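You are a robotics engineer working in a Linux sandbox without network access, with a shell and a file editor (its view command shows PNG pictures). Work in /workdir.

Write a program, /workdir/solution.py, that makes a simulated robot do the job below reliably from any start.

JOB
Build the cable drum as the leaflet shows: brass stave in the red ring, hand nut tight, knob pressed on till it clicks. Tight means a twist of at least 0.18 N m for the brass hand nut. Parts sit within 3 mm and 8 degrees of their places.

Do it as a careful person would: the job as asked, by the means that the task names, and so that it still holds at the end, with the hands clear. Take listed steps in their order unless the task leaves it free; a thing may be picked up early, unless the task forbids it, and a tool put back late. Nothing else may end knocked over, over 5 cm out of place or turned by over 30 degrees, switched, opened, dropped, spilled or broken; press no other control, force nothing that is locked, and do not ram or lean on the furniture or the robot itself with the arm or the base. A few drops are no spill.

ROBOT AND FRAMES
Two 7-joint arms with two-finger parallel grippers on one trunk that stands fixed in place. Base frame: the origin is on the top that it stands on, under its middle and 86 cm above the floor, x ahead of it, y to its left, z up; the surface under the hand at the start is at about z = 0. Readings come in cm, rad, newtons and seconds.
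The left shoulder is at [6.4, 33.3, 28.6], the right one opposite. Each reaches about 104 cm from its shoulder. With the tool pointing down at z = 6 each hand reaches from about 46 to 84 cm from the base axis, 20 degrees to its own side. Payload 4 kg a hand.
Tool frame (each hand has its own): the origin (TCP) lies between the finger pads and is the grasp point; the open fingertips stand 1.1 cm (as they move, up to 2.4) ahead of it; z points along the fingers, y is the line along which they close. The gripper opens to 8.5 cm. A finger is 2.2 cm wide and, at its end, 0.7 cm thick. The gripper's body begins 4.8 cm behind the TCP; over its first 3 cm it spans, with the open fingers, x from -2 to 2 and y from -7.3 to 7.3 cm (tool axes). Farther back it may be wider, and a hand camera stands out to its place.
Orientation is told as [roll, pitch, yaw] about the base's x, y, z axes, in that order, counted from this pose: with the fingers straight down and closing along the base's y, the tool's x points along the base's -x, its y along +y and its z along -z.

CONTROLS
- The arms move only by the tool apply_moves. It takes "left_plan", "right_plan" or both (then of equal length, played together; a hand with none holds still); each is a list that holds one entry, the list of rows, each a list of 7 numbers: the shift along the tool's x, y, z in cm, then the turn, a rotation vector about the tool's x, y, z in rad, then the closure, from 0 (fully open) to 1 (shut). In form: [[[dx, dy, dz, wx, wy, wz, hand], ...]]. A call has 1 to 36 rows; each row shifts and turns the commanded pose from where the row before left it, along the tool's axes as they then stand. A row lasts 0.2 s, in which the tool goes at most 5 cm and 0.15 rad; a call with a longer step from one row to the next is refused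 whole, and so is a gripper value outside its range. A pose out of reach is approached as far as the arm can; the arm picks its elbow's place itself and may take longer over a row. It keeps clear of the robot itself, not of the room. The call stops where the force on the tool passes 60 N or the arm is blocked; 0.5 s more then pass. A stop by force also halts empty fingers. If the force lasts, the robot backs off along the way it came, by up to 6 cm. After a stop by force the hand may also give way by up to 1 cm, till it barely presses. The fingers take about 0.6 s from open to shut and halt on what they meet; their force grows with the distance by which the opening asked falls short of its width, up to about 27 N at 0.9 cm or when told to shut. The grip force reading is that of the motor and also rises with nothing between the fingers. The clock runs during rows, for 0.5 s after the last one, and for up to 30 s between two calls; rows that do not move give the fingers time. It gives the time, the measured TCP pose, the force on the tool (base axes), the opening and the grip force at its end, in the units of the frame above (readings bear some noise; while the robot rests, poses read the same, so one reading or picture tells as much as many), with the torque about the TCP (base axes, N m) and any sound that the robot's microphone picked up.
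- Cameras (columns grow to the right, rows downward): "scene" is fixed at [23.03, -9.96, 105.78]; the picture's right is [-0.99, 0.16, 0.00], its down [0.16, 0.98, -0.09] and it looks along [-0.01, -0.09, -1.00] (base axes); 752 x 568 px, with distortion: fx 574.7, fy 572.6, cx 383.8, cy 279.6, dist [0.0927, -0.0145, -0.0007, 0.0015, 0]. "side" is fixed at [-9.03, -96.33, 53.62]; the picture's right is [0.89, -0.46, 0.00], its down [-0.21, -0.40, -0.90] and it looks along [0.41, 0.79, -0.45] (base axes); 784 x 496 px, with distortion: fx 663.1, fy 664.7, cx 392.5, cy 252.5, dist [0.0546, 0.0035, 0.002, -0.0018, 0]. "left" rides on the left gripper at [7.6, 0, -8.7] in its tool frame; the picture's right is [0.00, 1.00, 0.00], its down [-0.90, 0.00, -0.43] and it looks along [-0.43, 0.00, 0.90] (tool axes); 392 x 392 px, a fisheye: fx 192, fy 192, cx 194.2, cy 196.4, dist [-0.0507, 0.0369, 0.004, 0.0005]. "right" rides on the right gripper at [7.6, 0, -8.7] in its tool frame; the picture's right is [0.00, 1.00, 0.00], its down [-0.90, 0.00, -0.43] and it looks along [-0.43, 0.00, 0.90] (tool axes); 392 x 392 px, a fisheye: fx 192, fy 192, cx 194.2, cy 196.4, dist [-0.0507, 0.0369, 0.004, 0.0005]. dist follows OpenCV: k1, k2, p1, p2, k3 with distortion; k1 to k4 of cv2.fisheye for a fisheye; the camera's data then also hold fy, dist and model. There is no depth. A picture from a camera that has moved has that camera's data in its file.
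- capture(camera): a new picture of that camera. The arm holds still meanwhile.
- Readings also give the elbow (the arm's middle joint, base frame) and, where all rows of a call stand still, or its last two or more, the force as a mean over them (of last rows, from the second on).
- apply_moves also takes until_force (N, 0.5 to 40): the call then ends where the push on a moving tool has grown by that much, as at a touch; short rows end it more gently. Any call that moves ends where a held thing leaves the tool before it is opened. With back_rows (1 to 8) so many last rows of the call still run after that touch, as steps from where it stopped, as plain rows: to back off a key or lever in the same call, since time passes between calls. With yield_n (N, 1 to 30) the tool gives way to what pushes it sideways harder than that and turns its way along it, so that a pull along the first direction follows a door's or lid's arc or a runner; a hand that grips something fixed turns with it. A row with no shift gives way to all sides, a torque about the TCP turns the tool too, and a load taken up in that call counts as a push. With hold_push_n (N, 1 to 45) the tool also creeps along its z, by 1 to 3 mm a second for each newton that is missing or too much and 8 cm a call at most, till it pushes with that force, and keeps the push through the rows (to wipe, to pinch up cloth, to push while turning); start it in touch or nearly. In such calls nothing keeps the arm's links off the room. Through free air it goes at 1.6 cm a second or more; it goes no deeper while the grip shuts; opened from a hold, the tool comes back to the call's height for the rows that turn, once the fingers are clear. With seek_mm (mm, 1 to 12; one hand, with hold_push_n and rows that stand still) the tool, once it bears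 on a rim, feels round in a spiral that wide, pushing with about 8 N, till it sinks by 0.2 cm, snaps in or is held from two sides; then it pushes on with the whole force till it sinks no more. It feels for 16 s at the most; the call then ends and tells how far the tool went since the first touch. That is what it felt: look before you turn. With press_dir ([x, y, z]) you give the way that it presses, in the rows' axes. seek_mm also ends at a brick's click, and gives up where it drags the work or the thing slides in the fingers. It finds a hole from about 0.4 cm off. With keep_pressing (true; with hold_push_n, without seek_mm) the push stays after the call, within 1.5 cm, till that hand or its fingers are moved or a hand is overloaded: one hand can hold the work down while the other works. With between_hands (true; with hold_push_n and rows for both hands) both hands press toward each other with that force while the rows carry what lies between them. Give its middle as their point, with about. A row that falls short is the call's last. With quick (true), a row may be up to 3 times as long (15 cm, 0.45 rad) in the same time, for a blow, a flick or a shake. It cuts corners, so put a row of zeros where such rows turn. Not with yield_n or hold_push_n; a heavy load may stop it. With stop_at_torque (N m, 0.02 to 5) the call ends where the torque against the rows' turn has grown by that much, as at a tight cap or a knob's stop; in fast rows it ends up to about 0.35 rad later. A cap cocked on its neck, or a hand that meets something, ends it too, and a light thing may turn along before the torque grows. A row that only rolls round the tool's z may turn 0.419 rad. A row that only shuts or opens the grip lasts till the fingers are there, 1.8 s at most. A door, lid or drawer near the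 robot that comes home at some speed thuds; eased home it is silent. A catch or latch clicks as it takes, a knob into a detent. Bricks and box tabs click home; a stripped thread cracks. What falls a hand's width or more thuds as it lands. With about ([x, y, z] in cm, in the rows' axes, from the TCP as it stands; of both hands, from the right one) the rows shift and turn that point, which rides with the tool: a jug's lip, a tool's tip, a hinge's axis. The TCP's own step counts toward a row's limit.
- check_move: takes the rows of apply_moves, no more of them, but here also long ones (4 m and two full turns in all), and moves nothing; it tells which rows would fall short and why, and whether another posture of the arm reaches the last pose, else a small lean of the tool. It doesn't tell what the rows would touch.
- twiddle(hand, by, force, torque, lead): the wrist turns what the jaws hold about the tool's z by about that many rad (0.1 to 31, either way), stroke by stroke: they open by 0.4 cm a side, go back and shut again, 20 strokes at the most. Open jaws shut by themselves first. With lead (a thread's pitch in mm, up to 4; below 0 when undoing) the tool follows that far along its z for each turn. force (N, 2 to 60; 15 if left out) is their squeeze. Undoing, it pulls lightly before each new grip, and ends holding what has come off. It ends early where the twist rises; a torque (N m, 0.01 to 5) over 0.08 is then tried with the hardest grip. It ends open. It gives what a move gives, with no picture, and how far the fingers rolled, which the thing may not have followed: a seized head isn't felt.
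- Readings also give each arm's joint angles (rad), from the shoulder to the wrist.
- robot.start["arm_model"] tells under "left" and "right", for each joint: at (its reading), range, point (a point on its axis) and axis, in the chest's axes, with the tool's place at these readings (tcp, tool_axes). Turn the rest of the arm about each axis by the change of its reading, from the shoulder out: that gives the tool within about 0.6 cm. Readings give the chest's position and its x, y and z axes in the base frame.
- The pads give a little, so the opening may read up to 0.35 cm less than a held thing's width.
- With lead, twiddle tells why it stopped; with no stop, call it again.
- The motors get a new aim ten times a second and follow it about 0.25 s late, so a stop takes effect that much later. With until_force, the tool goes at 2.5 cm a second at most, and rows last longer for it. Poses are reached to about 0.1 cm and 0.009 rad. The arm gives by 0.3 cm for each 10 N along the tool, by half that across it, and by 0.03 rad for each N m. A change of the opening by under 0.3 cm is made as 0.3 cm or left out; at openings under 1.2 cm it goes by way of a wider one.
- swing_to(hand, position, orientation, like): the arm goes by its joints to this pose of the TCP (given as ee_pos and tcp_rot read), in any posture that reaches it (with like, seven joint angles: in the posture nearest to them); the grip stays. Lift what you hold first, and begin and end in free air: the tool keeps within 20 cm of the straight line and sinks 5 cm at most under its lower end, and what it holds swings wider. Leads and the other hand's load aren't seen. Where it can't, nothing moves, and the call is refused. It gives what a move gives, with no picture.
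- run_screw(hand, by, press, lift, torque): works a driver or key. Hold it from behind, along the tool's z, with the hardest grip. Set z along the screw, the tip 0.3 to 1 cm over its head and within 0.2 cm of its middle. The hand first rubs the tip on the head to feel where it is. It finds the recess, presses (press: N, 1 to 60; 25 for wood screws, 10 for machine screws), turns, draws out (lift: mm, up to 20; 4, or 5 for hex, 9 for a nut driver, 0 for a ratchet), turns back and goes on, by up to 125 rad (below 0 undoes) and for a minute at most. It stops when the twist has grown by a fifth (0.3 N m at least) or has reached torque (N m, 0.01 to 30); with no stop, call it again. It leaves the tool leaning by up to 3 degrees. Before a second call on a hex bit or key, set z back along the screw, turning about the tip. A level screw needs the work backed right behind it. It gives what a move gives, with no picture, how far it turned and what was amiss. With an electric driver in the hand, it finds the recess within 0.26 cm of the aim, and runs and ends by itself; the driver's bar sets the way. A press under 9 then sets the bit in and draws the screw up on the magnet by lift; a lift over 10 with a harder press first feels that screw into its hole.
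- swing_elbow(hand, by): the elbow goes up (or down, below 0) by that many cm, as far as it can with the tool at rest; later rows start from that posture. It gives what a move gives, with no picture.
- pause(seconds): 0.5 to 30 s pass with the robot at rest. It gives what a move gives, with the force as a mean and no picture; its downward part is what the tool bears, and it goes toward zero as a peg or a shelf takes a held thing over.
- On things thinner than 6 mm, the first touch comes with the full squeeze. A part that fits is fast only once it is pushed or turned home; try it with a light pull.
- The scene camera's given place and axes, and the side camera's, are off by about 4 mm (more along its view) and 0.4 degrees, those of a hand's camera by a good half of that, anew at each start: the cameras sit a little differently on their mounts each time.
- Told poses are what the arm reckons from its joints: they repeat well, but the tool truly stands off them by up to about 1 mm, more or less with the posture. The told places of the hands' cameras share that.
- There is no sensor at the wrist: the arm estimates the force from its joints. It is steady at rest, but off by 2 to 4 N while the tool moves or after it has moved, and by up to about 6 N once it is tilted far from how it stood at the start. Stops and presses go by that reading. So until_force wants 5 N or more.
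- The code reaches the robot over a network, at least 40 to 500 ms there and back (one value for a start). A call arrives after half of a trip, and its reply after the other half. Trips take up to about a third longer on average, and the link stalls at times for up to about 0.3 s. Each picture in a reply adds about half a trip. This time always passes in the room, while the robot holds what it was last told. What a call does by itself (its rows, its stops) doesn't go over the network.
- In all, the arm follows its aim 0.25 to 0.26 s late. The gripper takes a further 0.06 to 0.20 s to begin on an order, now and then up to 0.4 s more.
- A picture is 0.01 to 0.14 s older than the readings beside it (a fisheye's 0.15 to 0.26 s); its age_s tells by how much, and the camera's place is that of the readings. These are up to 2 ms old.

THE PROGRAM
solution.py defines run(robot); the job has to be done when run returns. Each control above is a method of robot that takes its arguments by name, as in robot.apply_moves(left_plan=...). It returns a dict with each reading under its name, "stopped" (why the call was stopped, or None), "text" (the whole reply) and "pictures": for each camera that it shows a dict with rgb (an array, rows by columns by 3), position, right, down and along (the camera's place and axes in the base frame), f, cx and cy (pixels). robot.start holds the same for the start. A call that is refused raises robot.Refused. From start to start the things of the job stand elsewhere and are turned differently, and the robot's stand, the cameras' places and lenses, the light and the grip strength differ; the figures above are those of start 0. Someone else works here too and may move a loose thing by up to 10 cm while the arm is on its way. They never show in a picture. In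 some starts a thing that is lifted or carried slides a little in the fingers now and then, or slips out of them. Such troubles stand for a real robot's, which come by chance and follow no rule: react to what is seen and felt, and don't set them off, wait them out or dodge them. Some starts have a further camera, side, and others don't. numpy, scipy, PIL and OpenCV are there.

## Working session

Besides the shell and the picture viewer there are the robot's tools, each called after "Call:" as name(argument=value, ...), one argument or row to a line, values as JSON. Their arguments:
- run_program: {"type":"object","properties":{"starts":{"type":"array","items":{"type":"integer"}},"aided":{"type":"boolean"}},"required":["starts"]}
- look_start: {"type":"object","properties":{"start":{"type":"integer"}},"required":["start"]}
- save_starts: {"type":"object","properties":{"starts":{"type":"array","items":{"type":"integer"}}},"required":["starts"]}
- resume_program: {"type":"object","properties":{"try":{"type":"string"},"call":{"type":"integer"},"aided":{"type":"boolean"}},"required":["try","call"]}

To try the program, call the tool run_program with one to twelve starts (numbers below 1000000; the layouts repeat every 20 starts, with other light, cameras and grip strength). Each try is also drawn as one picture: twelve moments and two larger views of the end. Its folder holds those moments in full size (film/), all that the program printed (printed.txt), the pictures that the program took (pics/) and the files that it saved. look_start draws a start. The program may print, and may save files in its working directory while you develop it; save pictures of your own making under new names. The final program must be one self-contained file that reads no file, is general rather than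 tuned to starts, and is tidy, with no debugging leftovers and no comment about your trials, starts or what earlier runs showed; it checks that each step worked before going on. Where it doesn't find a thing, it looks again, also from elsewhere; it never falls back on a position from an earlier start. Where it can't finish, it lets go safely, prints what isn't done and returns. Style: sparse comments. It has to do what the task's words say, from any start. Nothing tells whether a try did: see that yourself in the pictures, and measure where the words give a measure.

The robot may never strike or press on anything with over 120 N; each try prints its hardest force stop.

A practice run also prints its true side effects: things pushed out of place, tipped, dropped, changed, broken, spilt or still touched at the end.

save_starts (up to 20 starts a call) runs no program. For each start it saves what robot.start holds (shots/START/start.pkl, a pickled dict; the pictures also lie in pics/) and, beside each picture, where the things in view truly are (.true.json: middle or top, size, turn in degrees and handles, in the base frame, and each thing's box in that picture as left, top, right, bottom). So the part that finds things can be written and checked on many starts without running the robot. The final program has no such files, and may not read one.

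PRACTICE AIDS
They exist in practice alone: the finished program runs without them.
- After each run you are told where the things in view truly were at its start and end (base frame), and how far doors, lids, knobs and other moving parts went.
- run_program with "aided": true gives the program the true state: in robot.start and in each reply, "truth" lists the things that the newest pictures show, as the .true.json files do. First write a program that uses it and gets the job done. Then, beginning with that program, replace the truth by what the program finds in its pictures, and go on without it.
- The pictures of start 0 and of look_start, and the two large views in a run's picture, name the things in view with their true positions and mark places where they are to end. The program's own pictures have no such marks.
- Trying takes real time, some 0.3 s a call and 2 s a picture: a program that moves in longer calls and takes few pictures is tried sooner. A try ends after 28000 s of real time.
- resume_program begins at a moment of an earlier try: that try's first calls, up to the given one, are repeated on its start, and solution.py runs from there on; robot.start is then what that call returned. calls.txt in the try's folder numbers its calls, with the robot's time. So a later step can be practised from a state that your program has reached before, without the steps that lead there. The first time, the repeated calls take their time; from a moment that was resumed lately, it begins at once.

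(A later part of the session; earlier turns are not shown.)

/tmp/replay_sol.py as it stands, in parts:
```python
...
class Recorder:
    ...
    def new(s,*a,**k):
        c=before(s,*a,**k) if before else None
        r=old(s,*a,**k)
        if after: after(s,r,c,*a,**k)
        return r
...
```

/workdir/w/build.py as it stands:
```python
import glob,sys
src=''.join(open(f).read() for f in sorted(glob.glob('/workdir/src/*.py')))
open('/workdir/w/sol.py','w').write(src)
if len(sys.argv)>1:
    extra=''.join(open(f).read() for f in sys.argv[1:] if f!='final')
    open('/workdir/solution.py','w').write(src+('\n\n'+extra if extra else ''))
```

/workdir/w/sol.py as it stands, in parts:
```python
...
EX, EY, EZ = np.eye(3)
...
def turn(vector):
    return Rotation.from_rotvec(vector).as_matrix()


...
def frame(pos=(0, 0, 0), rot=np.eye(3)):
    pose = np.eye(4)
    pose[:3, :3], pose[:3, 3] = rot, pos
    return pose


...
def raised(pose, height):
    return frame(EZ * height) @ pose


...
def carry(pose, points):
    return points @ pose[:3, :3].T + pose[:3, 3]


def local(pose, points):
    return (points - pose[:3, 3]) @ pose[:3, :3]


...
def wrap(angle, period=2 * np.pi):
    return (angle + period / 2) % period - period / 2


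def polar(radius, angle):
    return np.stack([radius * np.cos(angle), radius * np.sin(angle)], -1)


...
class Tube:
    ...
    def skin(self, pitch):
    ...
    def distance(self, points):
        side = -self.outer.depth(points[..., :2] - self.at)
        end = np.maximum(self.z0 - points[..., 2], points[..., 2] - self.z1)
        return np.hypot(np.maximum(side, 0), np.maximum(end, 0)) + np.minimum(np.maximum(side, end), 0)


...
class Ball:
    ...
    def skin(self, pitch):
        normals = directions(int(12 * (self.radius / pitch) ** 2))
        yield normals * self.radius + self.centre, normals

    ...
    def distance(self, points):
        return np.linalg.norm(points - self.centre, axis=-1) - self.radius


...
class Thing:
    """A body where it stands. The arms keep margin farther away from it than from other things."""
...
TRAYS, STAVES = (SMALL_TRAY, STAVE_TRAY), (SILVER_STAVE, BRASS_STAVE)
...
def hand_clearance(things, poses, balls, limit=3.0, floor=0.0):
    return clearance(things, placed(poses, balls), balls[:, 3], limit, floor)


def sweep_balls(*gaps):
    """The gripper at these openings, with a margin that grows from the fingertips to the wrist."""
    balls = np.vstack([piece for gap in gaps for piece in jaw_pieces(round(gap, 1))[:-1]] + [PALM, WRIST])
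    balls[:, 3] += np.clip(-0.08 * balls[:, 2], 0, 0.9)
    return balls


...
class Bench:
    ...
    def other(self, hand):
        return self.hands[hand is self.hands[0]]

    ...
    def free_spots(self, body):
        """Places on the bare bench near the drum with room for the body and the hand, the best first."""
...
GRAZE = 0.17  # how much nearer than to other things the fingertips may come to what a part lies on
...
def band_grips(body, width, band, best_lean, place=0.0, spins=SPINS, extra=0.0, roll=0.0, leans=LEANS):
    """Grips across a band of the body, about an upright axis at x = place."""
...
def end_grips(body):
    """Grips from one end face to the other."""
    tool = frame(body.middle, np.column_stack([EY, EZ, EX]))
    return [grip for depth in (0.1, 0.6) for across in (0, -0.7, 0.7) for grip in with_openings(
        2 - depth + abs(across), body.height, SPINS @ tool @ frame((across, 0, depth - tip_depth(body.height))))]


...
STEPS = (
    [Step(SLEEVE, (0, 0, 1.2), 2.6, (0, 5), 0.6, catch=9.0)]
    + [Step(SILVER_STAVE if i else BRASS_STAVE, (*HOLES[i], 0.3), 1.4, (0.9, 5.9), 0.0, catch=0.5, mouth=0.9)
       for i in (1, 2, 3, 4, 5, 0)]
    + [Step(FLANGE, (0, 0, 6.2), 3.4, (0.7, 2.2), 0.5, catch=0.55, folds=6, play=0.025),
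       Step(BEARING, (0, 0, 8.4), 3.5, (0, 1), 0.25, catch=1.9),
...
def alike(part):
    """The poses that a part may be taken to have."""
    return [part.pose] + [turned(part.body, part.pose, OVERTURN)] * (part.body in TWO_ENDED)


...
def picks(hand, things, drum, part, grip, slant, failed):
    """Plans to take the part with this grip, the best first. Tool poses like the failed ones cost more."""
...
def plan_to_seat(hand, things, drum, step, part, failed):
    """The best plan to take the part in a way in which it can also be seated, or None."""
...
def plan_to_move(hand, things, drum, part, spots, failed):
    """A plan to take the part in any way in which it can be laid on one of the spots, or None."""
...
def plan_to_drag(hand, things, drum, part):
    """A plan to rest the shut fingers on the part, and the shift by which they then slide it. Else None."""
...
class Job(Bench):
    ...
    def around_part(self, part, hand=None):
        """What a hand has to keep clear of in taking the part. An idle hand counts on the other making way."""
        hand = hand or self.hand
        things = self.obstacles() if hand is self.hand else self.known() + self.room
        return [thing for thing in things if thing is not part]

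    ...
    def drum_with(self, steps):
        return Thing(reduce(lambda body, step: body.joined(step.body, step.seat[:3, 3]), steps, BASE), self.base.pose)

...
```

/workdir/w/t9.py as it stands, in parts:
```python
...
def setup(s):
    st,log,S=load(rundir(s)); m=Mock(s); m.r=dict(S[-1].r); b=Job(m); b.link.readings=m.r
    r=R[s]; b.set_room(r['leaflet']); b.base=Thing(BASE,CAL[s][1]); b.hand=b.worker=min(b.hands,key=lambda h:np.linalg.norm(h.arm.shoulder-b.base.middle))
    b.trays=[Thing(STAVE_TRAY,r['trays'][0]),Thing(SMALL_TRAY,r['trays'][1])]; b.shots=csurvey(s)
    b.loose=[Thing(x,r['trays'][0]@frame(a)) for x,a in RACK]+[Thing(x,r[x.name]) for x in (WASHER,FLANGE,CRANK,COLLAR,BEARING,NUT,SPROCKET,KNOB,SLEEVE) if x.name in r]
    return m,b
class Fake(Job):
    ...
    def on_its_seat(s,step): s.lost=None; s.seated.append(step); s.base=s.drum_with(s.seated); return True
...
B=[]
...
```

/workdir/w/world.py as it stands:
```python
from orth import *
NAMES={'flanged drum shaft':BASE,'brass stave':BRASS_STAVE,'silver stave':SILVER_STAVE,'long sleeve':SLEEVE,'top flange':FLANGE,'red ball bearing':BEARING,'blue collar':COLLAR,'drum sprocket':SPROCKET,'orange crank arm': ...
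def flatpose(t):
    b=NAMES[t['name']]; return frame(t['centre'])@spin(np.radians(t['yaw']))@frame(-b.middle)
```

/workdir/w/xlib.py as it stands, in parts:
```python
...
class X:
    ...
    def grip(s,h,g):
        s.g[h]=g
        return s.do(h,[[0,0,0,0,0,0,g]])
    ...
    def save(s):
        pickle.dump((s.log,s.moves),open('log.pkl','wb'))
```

Call:
run_program(
  starts=[112,113,114,115,116,117,118,119,120,123,127,131],
)

```text
start 112: the program ran to its end; ended at 1211 s after 530 calls; force stops 0; side effects: none; picture: runs/028_start112/film.png
truly, at the start (base frame, cm): flanged drum shaft middle [38.5, 24.7, 7.4], turned -24.0 degrees; brass stave middle [51.5, 39.6, 4.5], turned -137.0 degrees; silver stave middle [47.3, 35.7, 4.5], turned -137.0 degrees; silver stave middle [51.7, 48.0, 4.5], turned -137.0 degrees; silver stave middle [47.4, 44.0, 4.5], turned -137.0 degrees; silver stave middle [43.2, 40.0, 4.5], turned -137.0 degrees; silver stave middle [55.8, 43.6, 4.5], turned -137.0 degrees; long sleeve middle [44.5, 7.3, 1.3], turned -62.0 degrees; top flange middle [58.0, 32.7, 2.1], turned -137.0 degrees; red ball bearing middle [10.3, 9.7, 1.4], turned 0.0 degrees; blue collar middle [21.8, -2.6, 1.3], turned 0.0 degrees; drum sprocket middle [25.2, 12.3, 1.7], turned -135.0 degrees; orange crank arm middle [16.0, 2.7, 1.9], turned 136.0 degrees; thick washer middle [19.2, 6.3, 2.0], turned -135.0 degrees; brass hand nut middle [28.7, 4.7, 1.8], turned 18.0 degrees; black crank knob middle [27.9, 17.9, 2.8], turned -10.0 degrees
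truly, at the end (base frame, cm): flanged drum shaft middle [38.5, 24.7, 7.4], turned -24.0 degrees; brass stave middle [36.8, 20.8, 3.7], turned -129.0 degrees; silver stave middle [42.6, 25.0, 3.7], turned -99.0 degrees; silver stave middle [36.1, 28.1, 3.7], turned 125.0 degrees; silver stave middle [40.2, 28.5, 3.7], turned 112.0 degrees; silver stave middle [34.3, 24.2, 3.7], turned -144.0 degrees; silver stave middle [41.0, 21.2, 3.7], turned -85.0 degrees; long sleeve middle [38.5, 24.6, 3.7], turned -87.0 degrees; top flange middle [38.5, 24.7, 7.3], turned -85.0 degrees; red ball bearing middle [38.5, 24.7, 8.9], turned -4.0 degrees; blue collar middle [38.5, 24.7, 10.1], turned 148.0 degrees; drum sprocket middle [38.5, 24.6, 11.5], turned -145.0 degrees; orange crank arm middle [41.1, 23.5, 13.5], turned -24.0 degrees; thick washer middle [38.4, 24.7, 13.2], turned -25.0 degrees; brass hand nut middle [38.5, 24.7, 14.2], turned 41.0 degrees; black crank knob middle [43.9, 22.2, 14.8], turned 9.0 degrees

start 113: the program ran to its end; ended at 1228 s after 562 calls; force stops 0; side effects: none; picture: runs/028_start113/film.png
truly, at the start (base frame, cm): flanged drum shaft middle [36.1, 26.7, 7.4], turned 146.0 degrees; brass stave middle [50.2, 39.6, 4.5], turned -135.0 degrees; silver stave middle [46.0, 35.5, 4.5], turned -135.0 degrees; silver stave middle [50.1, 47.9, 4.5], turned -135.0 degrees; silver stave middle [45.9, 43.9, 4.5], turned -135.0 degrees; silver stave middle [41.8, 39.8, 4.5], turned -135.0 degrees; silver stave middle [54.3, 43.7, 4.5], turned -135.0 degrees; long sleeve middle [27.0, 23.9, 1.3], turned 136.0 degrees; top flange middle [58.9, 24.8, 2.1], turned -54.0 degrees; red ball bearing middle [12.7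, 11.8, 1.5], turned -49.0 degrees; blue collar middle [12.3, 3.1, 0.7], turned -43.0 degrees; drum sprocket middle [25.2, 12.3, 1.7], turned -135.0 degrees; orange crank arm middle [33.0, 1.8, 3.3], turned -135.0 degrees; thick washer middle [19.2, 6.3, 2.0], turned -135.0 degrees; brass hand nut middle [28.3, -4.5, 1.8], turned -163.0 degrees; black crank knob middle [33.2, 19.5, 1.8], turned 134.0 degrees
truly, at the end (base frame, cm): flanged drum shaft middle [35.3, 27.1, 7.4], turned 157.0 degrees; brass stave middle [36.9, 30.9, 3.7], turned -158.0 degrees; silver stave middle [31.1, 26.6, 3.7], turned -98.0 degrees; silver stave middle [37.8, 23.7, 3.7], turned -128.0 degrees; silver stave middle [33.6, 23.3, 3.7], turned -113.0 degrees; silver stave middle [39.5, 27.6, 3.7], turned -128.0 degrees; silver stave middle [32.8, 30.5, 3.7], turned -99.0 degrees; long sleeve middle [35.3, 27.1, 3.7], turned -146.0 degrees; top flange middle [35.3, 27.1, 7.3], turned 36.0 degrees; red ball bearing middle [35.3, 27.1, 8.9], turned -27.0 degrees; blue collar middle [35.3, 27.1, 10.1], turned -22.0 degrees; drum sprocket middle [35.3, 27.1, 11.5], turned -83.0 degrees; orange crank arm middle [32.7, 28.2, 13.5], turned 157.0 degrees; thick washer middle [35.4, 27.1, 13.2], turned -98.0 degrees; brass hand nut middle [35.3, 27.1, 14.2], turned -108.0 degrees; black crank knob middle [29.8, 29.4, 14.8], turned -173.0 degrees

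start 114: the program ran to its end; ended at 431 s after 223 calls; force stops 0; side effects: none; picture: runs/028_start114/film.png
truly, at the start (base frame, cm): flanged drum shaft middle [36.7, 25.0, 7.4], turned -55.0 degrees; brass stave middle [51.0, 42.0, 4.5], turned -132.0 degrees; silver stave middle [47.1, 37.6, 4.5], turned -132.0 degrees; silver stave middle [50.4, 50.3, 4.5], turned -132.0 degrees; silver stave middle [46.5, 46.0, 4.5], turned -132.0 degrees; silver stave middle [42.6, 41.6, 4.5], turned -132.0 degrees; silver stave middle [54.8, 46.3, 4.5], turned -132.0 degrees; long sleeve middle [21.8, 21.0, 3.5], turned 40.0 degrees; top flange middle [60.9, 28.9, 2.1], turned 132.0 degrees; red ball bearing middle [9.1, 2.4, 0.5], turned 13.0 degrees; blue collar middle [29.1, 5.4, 1.7], turned 138.0 degrees; drum sprocket middle [26.3, 11.5, 1.7], turned -133.0 degrees; orange crank arm middle [34.5, 1.3, 3.3], turned -133.0 degrees; thick washer middle [20.5, 5.3, 2.0], turned -133.0 degrees; brass hand nut middle [25.4, -5.3, 1.2], turned -176.0 degrees; black crank knob middle [26.6, 18.7, 2.8], turned -121.0 degrees
truly, at the end (base frame, cm): flanged drum shaft middle [36.7, 25.0, 7.4], turned -55.0 degrees; brass stave middle [34.4, 25.7, 1.9], turned -15.0 degrees; silver stave middle [40.6, 23.2, 3.7], turned 125.0 degrees; silver stave middle [36.3, 29.2, 3.7], turned -127.0 degrees; silver stave middle [40.2, 27.4, 3.7], turned -160.0 degrees; silver stave middle [32.9, 26.7, 3.7], turned -115.0 degrees; silver stave middle [37.1, 20.8, 3.7], turned -108.0 degrees; long sleeve middle [36.7, 25.0, 3.7], turned 76.0 degrees; top flange middle [60.9, 28.9, 2.1], turned 132.0 degrees; red ball bearing middle [9.1, 2.4, 0.5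], turned 13.0 degrees; blue collar middle [29.1, 5.4, 1.7], turned 138.0 degrees; drum sprocket middle [26.3, 11.5, 1.7], turned -133.0 degrees; orange crank arm middle [34.6, 1.3, 3.3], turned -133.0 degrees; thick washer middle [20.5, 5.3, 2.0], turned -133.0 degrees; brass hand nut middle [25.4, -5.3, 1.2], turned -176.0 degrees; black crank knob middle [26.6, 18.7, 2.8], turned -121.0 degrees
Stopped: neither hand can take the brass stave. Not done: brass stave, top flange, bearing, collar, sprocket, crank arm, washer, hand nut, knob.

start 115: the program ran to its end; ended at 1212 s after 505 calls; force stops 0; side effects: none; picture: runs/028_start115/film.png
truly, at the start (base frame, cm): flanged drum shaft middle [33.1, 28.8, 7.4], turned -40.0 degrees; brass stave middle [52.5, 40.2, 4.5], turned -132.0 degrees; silver stave middle [48.6, 35.9, 4.5], turned -132.0 degrees; silver stave middle [51.9, 48.6, 4.5], turned -132.0 degrees; silver stave middle [48.1, 44.3, 4.5], turned -132.0 degrees; silver stave middle [44.2, 40.0, 4.5], turned -132.0 degrees; silver stave middle [56.4, 44.5, 4.5], turned -132.0 degrees; long sleeve middle [24.1, 21.5, 3.5], turned 94.0 degrees; top flange middle [53.9, 27.0, 2.1], turned -130.0 degrees; red ball bearing middle [21.7, -1.3, 1.3], turned 30.0 degrees; blue collar middle [9.8, 10.2, 1.3], turned -43.0 degrees; drum sprocket middle [25.3, 13.3, 1.7], turned -137.0 degrees; orange crank arm middle [32.8, 2.5, 3.3], turned -137.0 degrees; thick washer middle [19.1, 7.5, 2.0], turned -137.0 degrees; brass hand nut middle [13.5, 3.0, 0.8], turned 156.0 degrees; black crank knob middle [31.2, 10.6, 2.8], turned 43.0 degrees
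truly, at the end (base frame, cm): flanged drum shaft middle [33.0, 28.8, 7.4], turned -40.0 degrees; brass stave middle [30.3, 25.5, 3.7], turned -146.0 degrees; silver stave middle [37.1, 28.0, 3.7], turned -145.0 degrees; silver stave middle [31.6, 32.8, 3.7], turned -163.0 degrees; silver stave middle [35.7, 32.0, 3.7], turned 109.0 degrees; silver stave middle [28.9, 29.5, 3.7], turned 30.0 degrees; silver stave middle [34.4, 24.9, 3.7], turned -160.0 degrees; long sleeve middle [33.0, 28.8, 3.7], turned 99.0 degrees; top flange middle [32.9, 28.8, 7.3], turned -160.0 degrees; red ball bearing middle [32.9, 28.8, 8.9], turned 35.0 degrees; blue collar middle [33.0, 28.8, 10.1], turned -98.0 degrees; drum sprocket middle [33.0, 28.8, 11.5], turned -101.0 degrees; orange crank arm middle [35.2, 26.9, 13.5], turned -40.0 degrees; thick washer middle [32.9, 28.8, 13.2], turned -100.0 degrees; brass hand nut middle [33.0, 28.8, 14.2], turned -151.0 degrees; black crank knob middle [37.6, 24.9, 14.8], turned 78.0 degrees

start 116: the program ran to its end; ended at 962 s after 484 calls; force stops 0; side effects: none; picture: runs/028_start116/film.png
truly, at the start (base frame, cm): flanged drum shaft middle [38.0, 25.4, 7.4], turned 67.0 degrees; brass stave middle [50.7, 42.0, 4.5], turned -138.0 degrees; silver stave middle [46.3, 38.1, 4.5], turned -138.0 degrees; silver stave middle [51.0, 50.4, 4.5], turned -138.0 degrees; silver stave middle [46.7, 46.5, 4.5], turned -138.0 degrees; silver stave middle [42.3, 42.6, 4.5], turned -138.0 degrees; silver stave middle [55.0, 45.9, 4.5], turned -138.0 degrees; long sleeve middle [28.7, 17.1, 3.5], turned -17.0 degrees; top flange middle [61.3, 28.1, 1.9], turned 35.0 degrees; red ball bearing middle [15.7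, 17.6, 1.3], turned 90.0 degrees; blue collar middle [34.2, 1.5, 1.7], turned 134.0 degrees; drum sprocket middle [25.2, 12.3, 1.7], turned -135.0 degrees; orange crank arm middle [19.3, -3.6, 2.0], turned -129.0 degrees; thick washer middle [19.2, 6.3, 2.0], turned -135.0 degrees; brass hand nut middle [24.7, -6.6, 0.8], turned 75.0 degrees; black crank knob middle [40.2, 14.9, 1.4], turned -60.0 degrees
truly, at the end (base frame, cm): flanged drum shaft middle [37.9, 25.3, 7.4], turned 67.0 degrees; brass stave middle [41.8, 23.7, 3.7], turned -143.0 degrees; silver stave middle [37.4, 29.5, 3.7], turned 127.0 degrees; silver stave middle [34.6, 22.8, 3.7], turned -143.0 degrees; silver stave middle [34.0, 26.9, 3.7], turned -143.0 degrees; silver stave middle [38.4, 21.1, 3.7], turned -143.0 degrees; silver stave middle [41.3, 27.8, 3.7], turned 83.0 degrees; long sleeve middle [37.9, 25.3, 3.7], turned -24.0 degrees; top flange middle [37.9, 25.3, 7.3], turned -53.0 degrees; red ball bearing middle [37.9, 25.3, 8.9], turned 177.0 degrees; blue collar middle [38.0, 25.3, 10.1], turned 142.0 degrees; drum sprocket middle [37.9, 25.3, 11.5], turned -113.0 degrees; orange crank arm middle [39.1, 28.0, 13.5], turned 67.0 degrees; thick washer middle [37.9, 25.3, 13.2], turned -128.0 degrees; brass hand nut middle [37.9, 25.3, 14.2], turned 118.0 degrees; black crank knob middle [40.3, 30.8, 14.8], turned -7.0 degrees

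start 117: the program ran to its end; ended at 1067 s after 500 calls; force stops 0; side effects: none; picture: runs/028_start117/film.png
truly, at the start (base frame, cm): flanged drum shaft middle [32.2, 22.9, 7.4], turned -23.0 degrees; brass stave middle [48.7, 36.2, 4.5], turned -133.0 degrees; silver stave middle [44.8, 32.0, 4.5], turned -133.0 degrees; silver stave middle [48.3, 44.5, 4.5], turned -133.0 degrees; silver stave middle [44.3, 40.3, 4.5], turned -133.0 degrees; silver stave middle [40.4, 36.1, 4.5], turned -133.0 degrees; silver stave middle [52.7, 40.4, 4.5], turned -133.0 degrees; long sleeve middle [35.7, 9.4, 1.3], turned 135.0 degrees; top flange middle [60.0, 23.3, 2.0], turned -129.0 degrees; red ball bearing middle [10.1, -2.1, 0.5], turned 21.0 degrees; blue collar middle [14.9, 13.9, 1.7], turned 54.0 degrees; drum sprocket middle [21.6, 8.8, 1.7], turned -135.0 degrees; orange crank arm middle [29.5, -1.8, 3.3], turned -135.0 degrees; thick washer middle [15.6, 2.8, 2.0], turned -135.0 degrees; brass hand nut middle [18.0, -4.3, 1.8], turned -8.0 degrees; black crank knob middle [27.6, 6.3, 2.8], turned 45.0 degrees
truly, at the end (base frame, cm): flanged drum shaft middle [32.2, 22.9, 7.4], turned -23.0 degrees; brass stave middle [30.6, 19.0, 3.7], turned -128.0 degrees; silver stave middle [36.4, 23.4, 3.7], turned -142.0 degrees; silver stave middle [28.0, 22.4, 3.7], turned -113.0 degrees; silver stave middle [33.8, 26.8, 3.7], turned -142.0 degrees; silver stave middle [29.6, 26.3, 3.7], turned -143.0 degrees; silver stave middle [34.7, 19.6, 3.7], turned 128.0 degrees; long sleeve middle [32.2, 22.9, 3.7], turned 3.0 degrees; top flange middle [32.2, 22.9, 7.3], turned 157.0 degrees; red ball bearing middle [32.2, 22.9,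 8.9], turned 30.0 degrees; blue collar middle [32.2, 22.9, 10.1], turned 63.0 degrees; drum sprocket middle [32.2, 22.9, 11.5], turned -83.0 degrees; orange crank arm middle [34.8, 21.8, 13.5], turned -23.0 degrees; thick washer middle [32.1, 22.9, 13.2], turned -98.0 degrees; brass hand nut middle [32.2, 22.9, 14.2], turned 32.0 degrees; black crank knob middle [37.7, 20.6, 14.8], turned 82.0 degrees

start 118: the program ran to its end; ended at 1326 s after 657 calls; force stops 0; side effects: none; picture: runs/028_start118/film.png
truly, at the start (base frame, cm): flanged drum shaft middle [34.9, 28.5, 7.4], turned 2.0 degrees; brass stave middle [53.4, 39.3, 4.5], turned -135.0 degrees; silver stave middle [49.3, 35.2, 4.5], turned -135.0 degrees; silver stave middle [53.2, 47.7, 4.5], turned -135.0 degrees; silver stave middle [49.1, 43.5, 4.5], turned -135.0 degrees; silver stave middle [45.0, 39.4, 4.5], turned -135.0 degrees; silver stave middle [57.5, 43.4, 4.5], turned -135.0 degrees; long sleeve middle [26.1, 23.7, 1.3], turned 141.0 degrees; top flange middle [60.1, 32.6, 2.1], turned -135.0 degrees; red ball bearing middle [18.5, 14.8, 1.5], turned -135.0 degrees; blue collar middle [12.3, 8.8, 1.7], turned -180.0 degrees; drum sprocket middle [25.2, 12.3, 1.7], turned -135.0 degrees; orange crank arm middle [27.4, 3.2, 2.5], turned 178.0 degrees; thick washer middle [19.2, 6.3, 2.0], turned -135.0 degrees; brass hand nut middle [15.7, -0.6, 0.8], turned -63.0 degrees; black crank knob middle [22.5, 22.3, 2.8], turned -61.0 degrees
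truly, at the end (base frame, cm): flanged drum shaft middle [34.9, 28.4, 7.4], turned 1.0 degrees; brass stave middle [35.0, 24.2, 3.7], turned -133.0 degrees; silver stave middle [38.5, 30.5, 3.7], turned 91.0 degrees; silver stave middle [31.3, 26.2, 3.7], turned -134.0 degrees; silver stave middle [34.8, 32.6, 3.7], turned 121.0 degrees; silver stave middle [31.2, 30.3, 3.7], turned -134.0 degrees; silver stave middle [38.6, 26.3, 3.7], turned -119.0 degrees; long sleeve middle [34.9, 28.4, 3.7], turned 166.0 degrees; top flange middle [34.9, 28.4, 7.3], turned 121.0 degrees; red ball bearing middle [34.9, 28.4, 8.9], turned -44.0 degrees; blue collar middle [34.9, 28.3, 10.1], turned -118.0 degrees; drum sprocket middle [34.9, 28.4, 11.5], turned -119.0 degrees; orange crank arm middle [37.8, 28.4, 13.5], turned 1.0 degrees; thick washer middle [34.8, 28.4, 13.2], turned -117.0 degrees; brass hand nut middle [34.9, 28.4, 14.2], turned 149.0 degrees; black crank knob middle [40.9, 28.5, 14.8], turned -41.0 degrees

start 119: the program ran to its end; ended at 1034 s after 482 calls; force stops 0; side effects: none; picture: runs/028_start119/film.png
truly, at the start (base frame, cm): flanged drum shaft middle [37.6, 25.3, 7.4], turned 23.0 degrees; brass stave middle [49.0, 42.4, 4.5], turned -138.0 degrees; silver stave middle [44.7, 38.5, 4.5], turned -138.0 degrees; silver stave middle [49.3, 50.8, 4.5], turned -138.0 degrees; silver stave middle [45.0, 46.9, 4.5], turned -138.0 degrees; silver stave middle [40.7, 43.0, 4.5], turned -138.0 degrees; silver stave middle [53.3, 46.3, 4.5], turned -138.0 degrees; long sleeve middle [27.6, 23.7, 1.3], turned 136.0 degrees; top flange middle [55.3, 35.3, 2.1], turned -138.0 degrees; red ball bearing middle [12.3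, 1.5, 0.5], turned -52.0 degrees; blue collar middle [9.2, 11.2, 1.3], turned -170.0 degrees; drum sprocket middle [30.3, 14.3, 1.7], turned -139.0 degrees; orange crank arm middle [22.1, 9.2, 2.5], turned -169.0 degrees; thick washer middle [19.2, 6.3, 2.0], turned -135.0 degrees; brass hand nut middle [18.4, -2.1, 0.8], turned 23.0 degrees; black crank knob middle [40.0, 16.4, 1.5], turned 5.0 degrees
truly, at the end (base frame, cm): flanged drum shaft middle [37.6, 25.3, 7.4], turned 23.0 degrees; brass stave middle [39.2, 21.5, 3.7], turned -142.0 degrees; silver stave middle [40.2, 28.6, 3.7], turned 173.0 degrees; silver stave middle [33.5, 25.8, 3.7], turned -143.0 degrees; silver stave middle [36.0, 29.2, 3.7], turned 81.0 degrees; silver stave middle [35.0, 22.0, 3.7], turned -128.0 degrees; silver stave middle [41.8, 24.7, 3.7], turned -158.0 degrees; long sleeve middle [37.6, 25.3, 3.7], turned -128.0 degrees; top flange middle [37.6, 25.3, 7.3], turned -98.0 degrees; red ball bearing middle [37.6, 25.3, 8.9], turned -60.0 degrees; blue collar middle [37.6, 25.3, 10.1], turned -89.0 degrees; drum sprocket middle [37.6, 25.3, 11.5], turned -98.0 degrees; orange crank arm middle [40.3, 26.4, 13.5], turned 22.0 degrees; thick washer middle [37.6, 25.4, 13.2], turned -128.0 degrees; brass hand nut middle [37.6, 25.3, 14.2], turned 75.0 degrees; black crank knob middle [43.2, 27.6, 14.8], turned -91.0 degrees

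start 120: the program ran to its end; ended at 1132 s after 505 calls; force stops 0; side effects: none; picture: runs/028_start120/film.png
truly, at the start (base frame, cm): flanged drum shaft middle [32.2, -15.1, 7.4], turned 31.0 degrees; brass stave middle [28.6, 4.5, 4.5], turned -90.0 degrees; silver stave middle [28.6, -1.3, 4.5], turned -90.0 degrees; silver stave middle [22.6, 10.3, 4.5], turned -90.0 degrees; silver stave middle [22.6, 4.5, 4.5], turned -90.0 degrees; silver stave middle [22.6, -1.3, 4.5], turned -90.0 degrees; silver stave middle [28.6, 10.3, 4.5], turned -90.0 degrees; long sleeve middle [22.6, -30.7, 3.5], turned -90.0 degrees; top flange middle [38.1, 4.5, 2.1], turned -90.0 degrees; red ball bearing middle [26.1, -47.4, 0.5], turned 111.0 degrees; blue collar middle [22.5, -36.1, 1.7], turned 70.0 degrees; drum sprocket middle [29.1, -33.5, 1.7], turned -90.0 degrees; orange crank arm middle [37.1, -49.9, 1.5], turned 47.0 degrees; thick washer middle [29.1, -42.0, 2.0], turned -90.0 degrees; brass hand nut middle [35.6, -40.5, 1.8], turned 90.0 degrees; black crank knob middle [40.2, -29.1, 2.8], turned 59.0 degrees
truly, at the end (base frame, cm): flanged drum shaft middle [32.3, -15.1, 7.4], turned 30.0 degrees; brass stave middle [34.4, -18.8, 3.7], turned -90.0 degrees; silver stave middle [34.4, -11.4, 3.7], turned -59.0 degrees; silver stave middle [28.1, -15.2, 3.7], turned -180.0 degrees; silver stave middle [30.2, -11.5, 3.7], turned 167.0 degrees; silver stave middle [30.2, -18.7, 3.7], turned -88.0 degrees; silver stave middle [36.5, -15.1, 3.7], turned -105.0 degrees; long sleeve middle [32.3, -15.2, 3.7], turned -151.0 degrees; top flange middle [32.3, -15.1, 7.3], turned -30.0 degrees; red ball bearing middle [32.3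, -15.1, 8.9], turned 128.0 degrees; blue collar middle [32.3, -15.1, 10.1], turned 12.0 degrees; drum sprocket middle [32.3, -15.1, 11.5], turned -149.0 degrees; orange crank arm middle [34.8, -13.7, 13.5], turned 30.0 degrees; thick washer middle [32.2, -15.1, 13.2], turned -75.0 degrees; brass hand nut middle [32.3, -15.1, 14.2], turned 125.0 degrees; black crank knob middle [37.5, -12.1, 14.8], turned 87.0 degrees

start 123: the program ran to its end; ended at 1359 s after 554 calls; force stops 0; side effects: none; picture: runs/028_start123/film.png
truly, at the start (base frame, cm): flanged drum shaft middle [36.9, 19.3, 7.4], turned -127.0 degrees; brass stave middle [49.1, 35.2, 4.5], turned -133.0 degrees; silver stave middle [45.1, 31.0, 4.5], turned -133.0 degrees; silver stave middle [48.7, 43.5, 4.5], turned -133.0 degrees; silver stave middle [44.7, 39.3, 4.5], turned -133.0 degrees; silver stave middle [40.7, 35.1, 4.5], turned -133.0 degrees; silver stave middle [53.0, 39.4, 4.5], turned -133.0 degrees; long sleeve middle [17.2, 23.6, 1.3], turned 5.0 degrees; top flange middle [62.7, 31.9, 2.1], turned 44.0 degrees; red ball bearing middle [10.6, 11.7, 1.3], turned -86.0 degrees; blue collar middle [9.1, 0.2, 0.7], turned 172.0 degrees; drum sprocket middle [22.9, 8.4, 1.7], turned -65.0 degrees; orange crank arm middle [16.4, -2.4, 2.5], turned -121.0 degrees; thick washer middle [15.4, 1.2, 2.0], turned -132.0 degrees; brass hand nut middle [21.6, -7.6, 1.8], turned 176.0 degrees; black crank knob middle [43.6, 7.7, 1.5], turned -100.0 degrees
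truly, at the end (base frame, cm): flanged drum shaft middle [36.9, 19.3, 7.4], turned -127.0 degrees; brass stave middle [33.6, 21.8, 3.7], turned -142.0 degrees; silver stave middle [36.5, 15.1, 3.7], turned -142.0 degrees; silver stave middle [40.8, 21.0, 3.7], turned 128.0 degrees; silver stave middle [40.3, 16.8, 3.7], turned -142.0 degrees; silver stave middle [37.5, 23.5, 3.7], turned 83.0 degrees; silver stave middle [33.1, 17.7, 3.7], turned 158.0 degrees; long sleeve middle [37.0, 19.3, 3.7], turned -155.0 degrees; top flange middle [37.0, 19.4, 7.3], turned 53.0 degrees; red ball bearing middle [36.9, 19.3, 8.9], turned -179.0 degrees; blue collar middle [36.9, 19.4, 10.1], turned -29.0 degrees; drum sprocket middle [37.0, 19.3, 11.5], turned -65.0 degrees; orange crank arm middle [35.2, 17.0, 13.5], turned -127.0 degrees; thick washer middle [37.0, 19.4, 13.2], turned -66.0 degrees; brass hand nut middle [36.9, 19.3, 14.2], turned -156.0 degrees; black crank knob middle [33.4, 14.5, 14.8], turned 24.0 degrees

start 127: the program ran to its end; ended at 1206 s after 498 calls; force stops 0; side effects: none; picture: runs/028_start127/film.png
truly, at the start (base frame, cm): flanged drum shaft middle [30.5, -15.9, 7.4], turned -178.0 degrees; brass stave middle [30.7, 3.7, 4.5], turned -92.0 degrees; silver stave middle [30.5, -2.1, 4.5], turned -92.0 degrees; silver stave middle [24.9, 9.7, 4.5], turned -92.0 degrees; silver stave middle [24.7, 3.9, 4.5], turned -92.0 degrees; silver stave middle [24.5, -1.9, 4.5], turned -92.0 degrees; silver stave middle [30.9, 9.5, 4.5], turned -92.0 degrees; long sleeve middle [23.4, -26.5, 1.3], turned -170.0 degrees; top flange middle [40.2, 3.4, 2.1], turned -92.0 degrees; red ball bearing middle [19.5,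 -46.4, 1.5], turned -53.0 degrees; blue collar middle [34.7, -48.1, 1.2], turned -119.0 degrees; drum sprocket middle [22.7, -37.9, 1.7], turned 170.0 degrees; orange crank arm middle [40.5, -42.5, 2.9], turned -48.0 degrees; thick washer middle [27.8, -44.5, 2.0], turned -79.0 degrees; brass hand nut middle [26.4, -50.3, 0.8], turned -137.0 degrees; black crank knob middle [26.5, -25.6, 1.5], turned 10.0 degrees
truly, at the end (base frame, cm): flanged drum shaft middle [30.4, -15.8, 7.4], turned -178.0 degrees; brass stave middle [30.3, -11.6, 3.7], turned 151.0 degrees; silver stave middle [26.9, -18.0, 3.7], turned -58.0 degrees; silver stave middle [34.2, -17.8, 3.7], turned -89.0 degrees; silver stave middle [30.6, -20.0, 3.7], turned -87.0 degrees; silver stave middle [34.0, -13.6, 3.7], turned -89.0 degrees; silver stave middle [26.8, -13.8, 3.7], turned -118.0 degrees; long sleeve middle [30.4, -15.8, 3.7], turned -61.0 degrees; top flange middle [30.5, -15.8, 7.3], turned -119.0 degrees; red ball bearing middle [30.4, -15.8, 8.9], turned 67.0 degrees; blue collar middle [30.4, -15.8, 10.1], turned -101.0 degrees; drum sprocket middle [30.5, -15.8, 11.5], turned -59.0 degrees; orange crank arm middle [27.6, -15.9, 13.5], turned -179.0 degrees; thick washer middle [30.5, -15.8, 13.2], turned -59.0 degrees; brass hand nut middle [30.4, -15.8, 14.2], turned -149.0 degrees; black crank knob middle [24.5, -15.9, 14.8], turned 94.0 degrees

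start 131: the program ran to its end; ended at 977 s after 478 calls; force stops 0; side effects: none; picture: runs/028_start131/film.png
truly, at the start (base frame, cm): flanged drum shaft middle [31.9, -16.4, 7.4], turned -19.0 degrees; brass stave middle [28.6, 4.5, 4.5], turned -90.0 degrees; silver stave middle [28.6, -1.3, 4.5], turned -90.0 degrees; silver stave middle [22.7, 10.3, 4.5], turned -90.0 degrees; silver stave middle [22.6, 4.5, 4.5], turned -90.0 degrees; silver stave middle [22.6, -1.3, 4.5], turned -90.0 degrees; silver stave middle [28.7, 10.3, 4.5], turned -90.0 degrees; long sleeve middle [15.3, -25.6, 1.3], turned -114.0 degrees; top flange middle [38.1, 4.4, 2.1], turned -90.0 degrees; red ball bearing middle [38.0, -43.6, 1.5], turned -39.0 degrees; blue collar middle [29.9, -49.8, 0.7], turned 50.0 degrees; drum sprocket middle [29.1, -33.5, 1.7], turned -90.0 degrees; orange crank arm middle [42.9, -39.0, 3.3], turned -171.0 degrees; thick washer middle [29.1, -42.0, 2.0], turned -90.0 degrees; brass hand nut middle [19.0, -46.7, 1.0], turned -57.0 degrees; black crank knob middle [37.5, -28.0, 2.8], turned -79.0 degrees
truly, at the end (base frame, cm): flanged drum shaft middle [31.9, -16.3, 7.4], turned -19.0 degrees; brass stave middle [30.6, -20.2, 3.7], turned -79.0 degrees; silver stave middle [36.0, -15.5, 3.7], turned -4.0 degrees; silver stave middle [29.3, -13.1, 3.7], turned 130.0 degrees; silver stave middle [33.3, -12.2, 3.7], turned 161.0 degrees; silver stave middle [27.8, -17.0, 3.7], turned -94.0 degrees; silver stave middle [34.7, -19.4, 3.7], turned -94.0 degrees; long sleeve middle [32.0, -16.2, 3.7], turned -157.0 degrees; top flange middle [31.9, -16.2, 7.3], turned -139.0 degrees; red ball bearing middle [31.9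, -16.3, 8.9], turned 15.0 degrees; blue collar middle [31.9, -16.2, 10.1], turned 88.0 degrees; drum sprocket middle [31.9, -16.3, 11.5], turned -19.0 degrees; orange crank arm middle [34.6, -17.2, 13.5], turned -20.0 degrees; thick washer middle [31.9, -16.2, 13.2], turned 7.0 degrees; brass hand nut middle [31.9, -16.3, 14.2], turned -58.0 degrees; black crank knob middle [37.6, -18.3, 14.8], turned -57.0 degrees
```

```bash
cd /workdir && cmp solution.py w/final_028.py && echo same; for s in 112 113 114 115 116 117 118 119 120 123 127 131; do echo "$s [$(cat runs/028_start$s/printed.txt)]"; done; python3 - <<'E'
import glob,os
from PIL import Image,ImageDraw
fs=sorted(glob.glob('runs/028_start114/pics/*_left.png'))[-12:]
im=Image.new('RGB',(392*4,392*3))
for i,f in enumerate(fs):
    p=Image.open(f).convert('RGB'); ImageDraw.Draw(p).text((3,3),os.path.basename(f),fill='yellow'); im.paste(p,(392*(i%4),392*(i//4)))
im.save('w/look_028.png')
E
tail -36 runs/028_start114/calls.txt | tr '\n' ';'
```

```text
same
112 []
113 []
114 [Stopped: neither hand can take the brass stave. Not done: brass stave, top flange, bearing, collar, sprocket, crank arm, washer, hand nut, knob.]
115 []
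116 []
117 []
118 []
119 []
120 []
123 []
127 []
131 []
188 332.8 s pause;189 333.9 s pause;190 334.1 s capture;191 336.3 s apply_moves;192 337.4 s pause;193 337.5 s capture;194 345.4 s swing_to;195 346.5 s pause;196 346.6 s capture;197 349.5 s swing_to;198 350.7 s pause;199 350.8 s capture;200 356.8 s swing_to;201 357.9 s pause;202 358.1 s capture;203 361.3 s apply_moves;204 362.4 s pause;205 362.5 s capture;206 366.2 s apply_moves;207 370.5 s swing_to;208 371.6 s pause;209 371.8 s capture;210 378.1 s swing_to;211 379.3 s pause;212 379.4 s capture;213 387.3 s swing_to;214 390.4 s apply_moves;215 391.5 s pause;216 391.6 s capture;217 393.2 s apply_moves;218 394.4 s pause;219 394.5 s capture;220 396.5 s apply_moves;221 397.6 s pause;222 397.7 s capture;223 430.8 s apply_moves;
```

View /workdir/w/look_028.png

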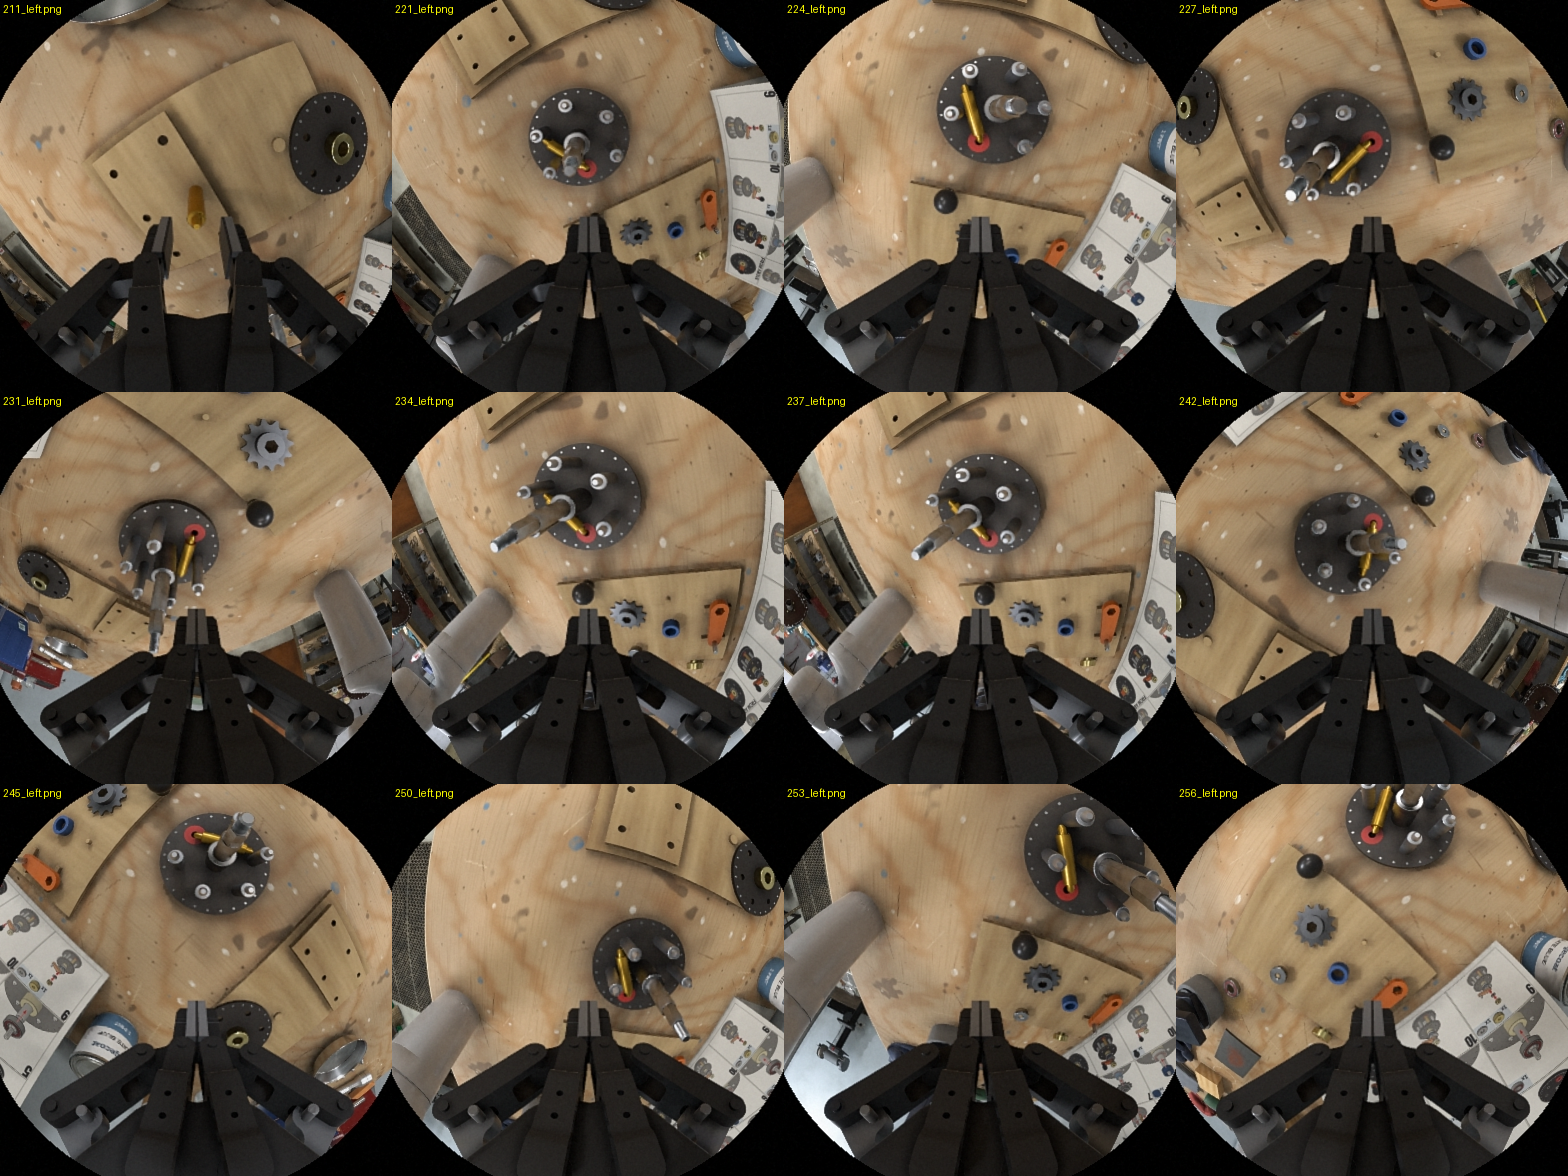

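```bash
cd /workdir && export OMP_NUM_THREADS=1 && python3 w/build.py >/dev/null && cat > w/b1.py <<'E'
"""a stave lying flat on the base among k staves: which plans exist?"""
import sys; ARG=sys.argv[1:]; sys.argv=sys.argv[:1]
from t9 import *
def case(i):
    if i==0: return 14,5,None
    r=np.random.default_rng(i); return int(r.integers(20)),int(r.choice([2,3,4,5,5])),r
def make(i):
    s,k,r=case(i); m,b=setup(s); b.__class__=Fake; B.append(b); b.line=''; m.r['stopped']=None
    for st in STEPS[:1+k]:
        b.loose.remove([t for t in b.loose if t.body is st.body][0]); b.on_its_seat(st)
    step=STEPS[1+k]; b.loose.remove([t for t in b.loose if t.body is step.body][0])
    while True:
        if r is None: at=local(b.base.pose,np.array((34.4,25.7,1.9))); yaw=np.arctan2(at[1],at[0])+np.pi/2
        else: at=np.r_[polar(4.5*np.sqrt(r.uniform()),r.uniform(0,7)),1.9]; yaw=r.uniform(0,7)
        pose=b.base.pose@frame(at,turn(EZ*yaw)@turn(EY*np.pi/2))@frame(-step.body.middle); part=Thing(step.body,pose)
        if r is None or b.base.distance(carry(raised(pose,.05),step.body.skin[0])).min()>0.0: break
    b.loose.insert(0,part); return s,k,at,yaw,b,step,part
def one(i):
    s,k,at,yaw,b,step,part=make(i); t0=time.time(); h=b.hand; th=b.around_part(part); res='NONE'
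    if plan_to_seat(h,th,b.base,step,part,[]): res='seat'
    else:
        spots=b.free_spots(part.body); p=plan_to_move(h,th,b.base,part,spots,[])
        if p: res='move w%.1f/%.1f'%(p.grip.width,p.grip.opening)
        elif plan_to_move(b.other(h),b.around_part(part,b.other(h)),b.base,part,spots,[]): res='other'
        elif plan_to_drag(h,th,b.base,part): res='drag'
    print(i,'layout',s,'k',k,'r %.1f a %.0f skew %.0f'%(np.hypot(*at[:2]),np.degrees(np.arctan2(at[1],at[0])),np.degrees(wrap(yaw-np.arctan2(at[1],at[0])-np.pi/2,np.pi))),res,'%.0fs'%(time.time()-t0),flush=True)
if __name__=='__main__':
    with Pool(2) as p: p.map(one,eval(ARG[0]),1)
E
timeout 500 python3 w/b1.py "range(30)"
```

```text
1 layout 9 k 4 r 3.9 a -144 skew 6 seat 37s
2 layout 16 k 3 r 2.5 a -33 skew -20 NONE 278s
0 layout 14 k 5 r 2.5 a -143 skew 0 NONE 316s
4 layout 14 k 5 r 4.4 a 2 skew 66 seat 46s
3 layout 16 k 2 r 3.4 a -171 skew 31 move w1.4/3.2 88s
6 layout 8 k 4 r 4.5 a -106 skew -73 seat 34s
7 layout 18 k 5 r 4.1 a -103 skew -49 seat 38s
```

```bash
cd /workdir && export OMP_NUM_THREADS=1 && pkill -f w/b1.py; cat > w/b2.py <<'E'
from b1 import *
def two(i):
    s,k,at,yaw,b,step,part=make(i); h=b.hand; th=b.around_part(part); body=step.body
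    print(i,s,k,at.round(1),'gap to drum %.2f'%b.base.distance(carry(raised(part.pose,.3),body.skin[0])).min())
    sets={'pin':band_grips(body,0.64,(5.95,6.8),1.2),'end':band_grips(body,1.4,(5.0,5.9),0.8),'ends':end_grips(body)}
    for name,grips in sets.items():
        t0=time.time(); grips=grips+[g._replace(opening=g.width+.35) for g in grips if g.opening<g.width+1]
        n=[0,0,0]; ok=[]
        for g in grips:
            balls=sweep_balls(g.opening,g.width); tools=np.concatenate([p@g.poses for p in alike(part)]); tools=tools[tools[:,2,2]<-.1]
            c=hand_clearance([b.base],tools,balls,.2,-GRAZE); n[0]+=1
            if len(c) and c.max()>.1:
                n[1]+=1
                for sl in (0.,1.):
                    p=picks(h,th,b.base,part,g,sl,[])
                    if p: n[2]+=1; T=p[0].pose@g.poses[p[0].turn]; ok.append((round(float(g.opening),2),int(np.degrees(np.arccos(-T[2,2]))),sl)); break
        print('  ',i,name,n,sorted(set(ok))[:10],'%.0fs'%(time.time()-t0),flush=True)
if __name__=='__main__':
    with Pool(2) as p: p.map(two,eval(ARG[0]),1)
E
timeout 400 python3 w/b2.py "[0,2]"
```

```text
0 14 5 [-2.  -1.5  1.9] gap to drum 0.14
   0 pin [84, 3, 0] [] 0s
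2 16 3 [ 2.1 -1.4  1.9] gap to drum 0.16
   2 pin [84, 3, 0] [] 1s
   2 end [708, 0, 0] [] 4s
   0 end [708, 0, 0] [] 4s
   2 ends [18, 3, 0] [] 0s
   0 ends [18, 0, 0] [] 0s
```

```bash
cd /workdir && export OMP_NUM_THREADS=1 && cat > w/b3.py <<'E'
from b1 import *
def quick(b,part,grips):
    h=b.hand; th=b.around_part(part); ok=[]
    for g in grips:
        tools=np.concatenate([p@g.poses for p in alike(part)]); tools=tools[tools[:,2,2]<-.1]
        if len(tools) and hand_clearance([b.base],tools,sweep_balls(g.opening,g.width),.2,-GRAZE).max()>.1:
            for sl in (0.,1.):
                p=picks(h,th,b.base,part,g,sl,[])
                if p: T=p[0].pose@g.poses[p[0].turn]; return (round(float(g.width),2),round(float(g.opening),2),int(np.degrees(np.arccos(-T[2,2]))),sl)
def two(i):
    s,k,at,yaw,b,step,part=make(i); body=step.body
    end=band_grips(body,1.4,(5.0,5.9),0.8); end+=[g._replace(opening=g.width+.35) for g in end if g.opening<g.width+1]
    print(i,s,k,at.round(1),len(step.any_grips),flush=True)
    while True:
        st=[x for x in b.seated if x.body in STAVES]
        if not st: break
        near=min(st,key=lambda x:part.distance(carry(b.base.pose@x.seat,1.6*EZ))); d=part.distance(carry(b.base.pose@near.seat,1.6*EZ))
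        b.seated.remove(near); b.base=b.drum_with(b.seated); t0=time.time()
        r=quick(b,part,step.any_grips),quick(b,part,end),plan_to_drag(b.hand,b.around_part(part),b.base,part)
        print('  ',i,'removed',STEPS.index(near),'d %.1f'%d,'any',r[0],'end',r[1],'drag',r[2] and r[2][1].round(1),'%.0fs'%(time.time()-t0),flush=True)
if __name__=='__main__':
    with Pool(2) as p: p.map(two,eval(ARG[0]),1)
E
timeout 400 python3 w/b3.py "[0,2]"
```

```text
2 16 3 [ 2.1 -1.4  1.9] 2268
0 14 5 [-2.  -1.5  1.9] 2268
   0 removed 4 d 0.7 any (0.64, 2.44, 60, 0.0) end None drag None 14s
   2 removed 1 d 0.8 any None end None drag None 15s
   2 removed 2 d 1.4 any (6.77, 8.57, 30, 0.0) end (1.4, 3.2, 29, 0.0) drag None 3s
   2 removed 3 d 5.0 any (6.77, 8.57, 30, 0.0) end (1.4, 3.2, 29, 0.0) drag None 3s
   0 removed 5 d 1.0 any (0.64, 2.44, 60, 0.0) end (1.4, 2.2, 60, 0.0) drag None 9s
   0 removed 1 d 3.7 any (0.64, 2.44, 60, 0.0) end (1.4, 2.2, 60, 0.0) drag None 11s
   0 removed 3 d 4.4 any (0.64, 2.44, 60, 0.0) end (1.4, 2.2, 60, 0.0) drag None 8s
   0 removed 2 d 5.9 any (0.64, 2.44, 60, 0.0) end (1.4, 2.2, 60, 0.0) drag None 6s
```

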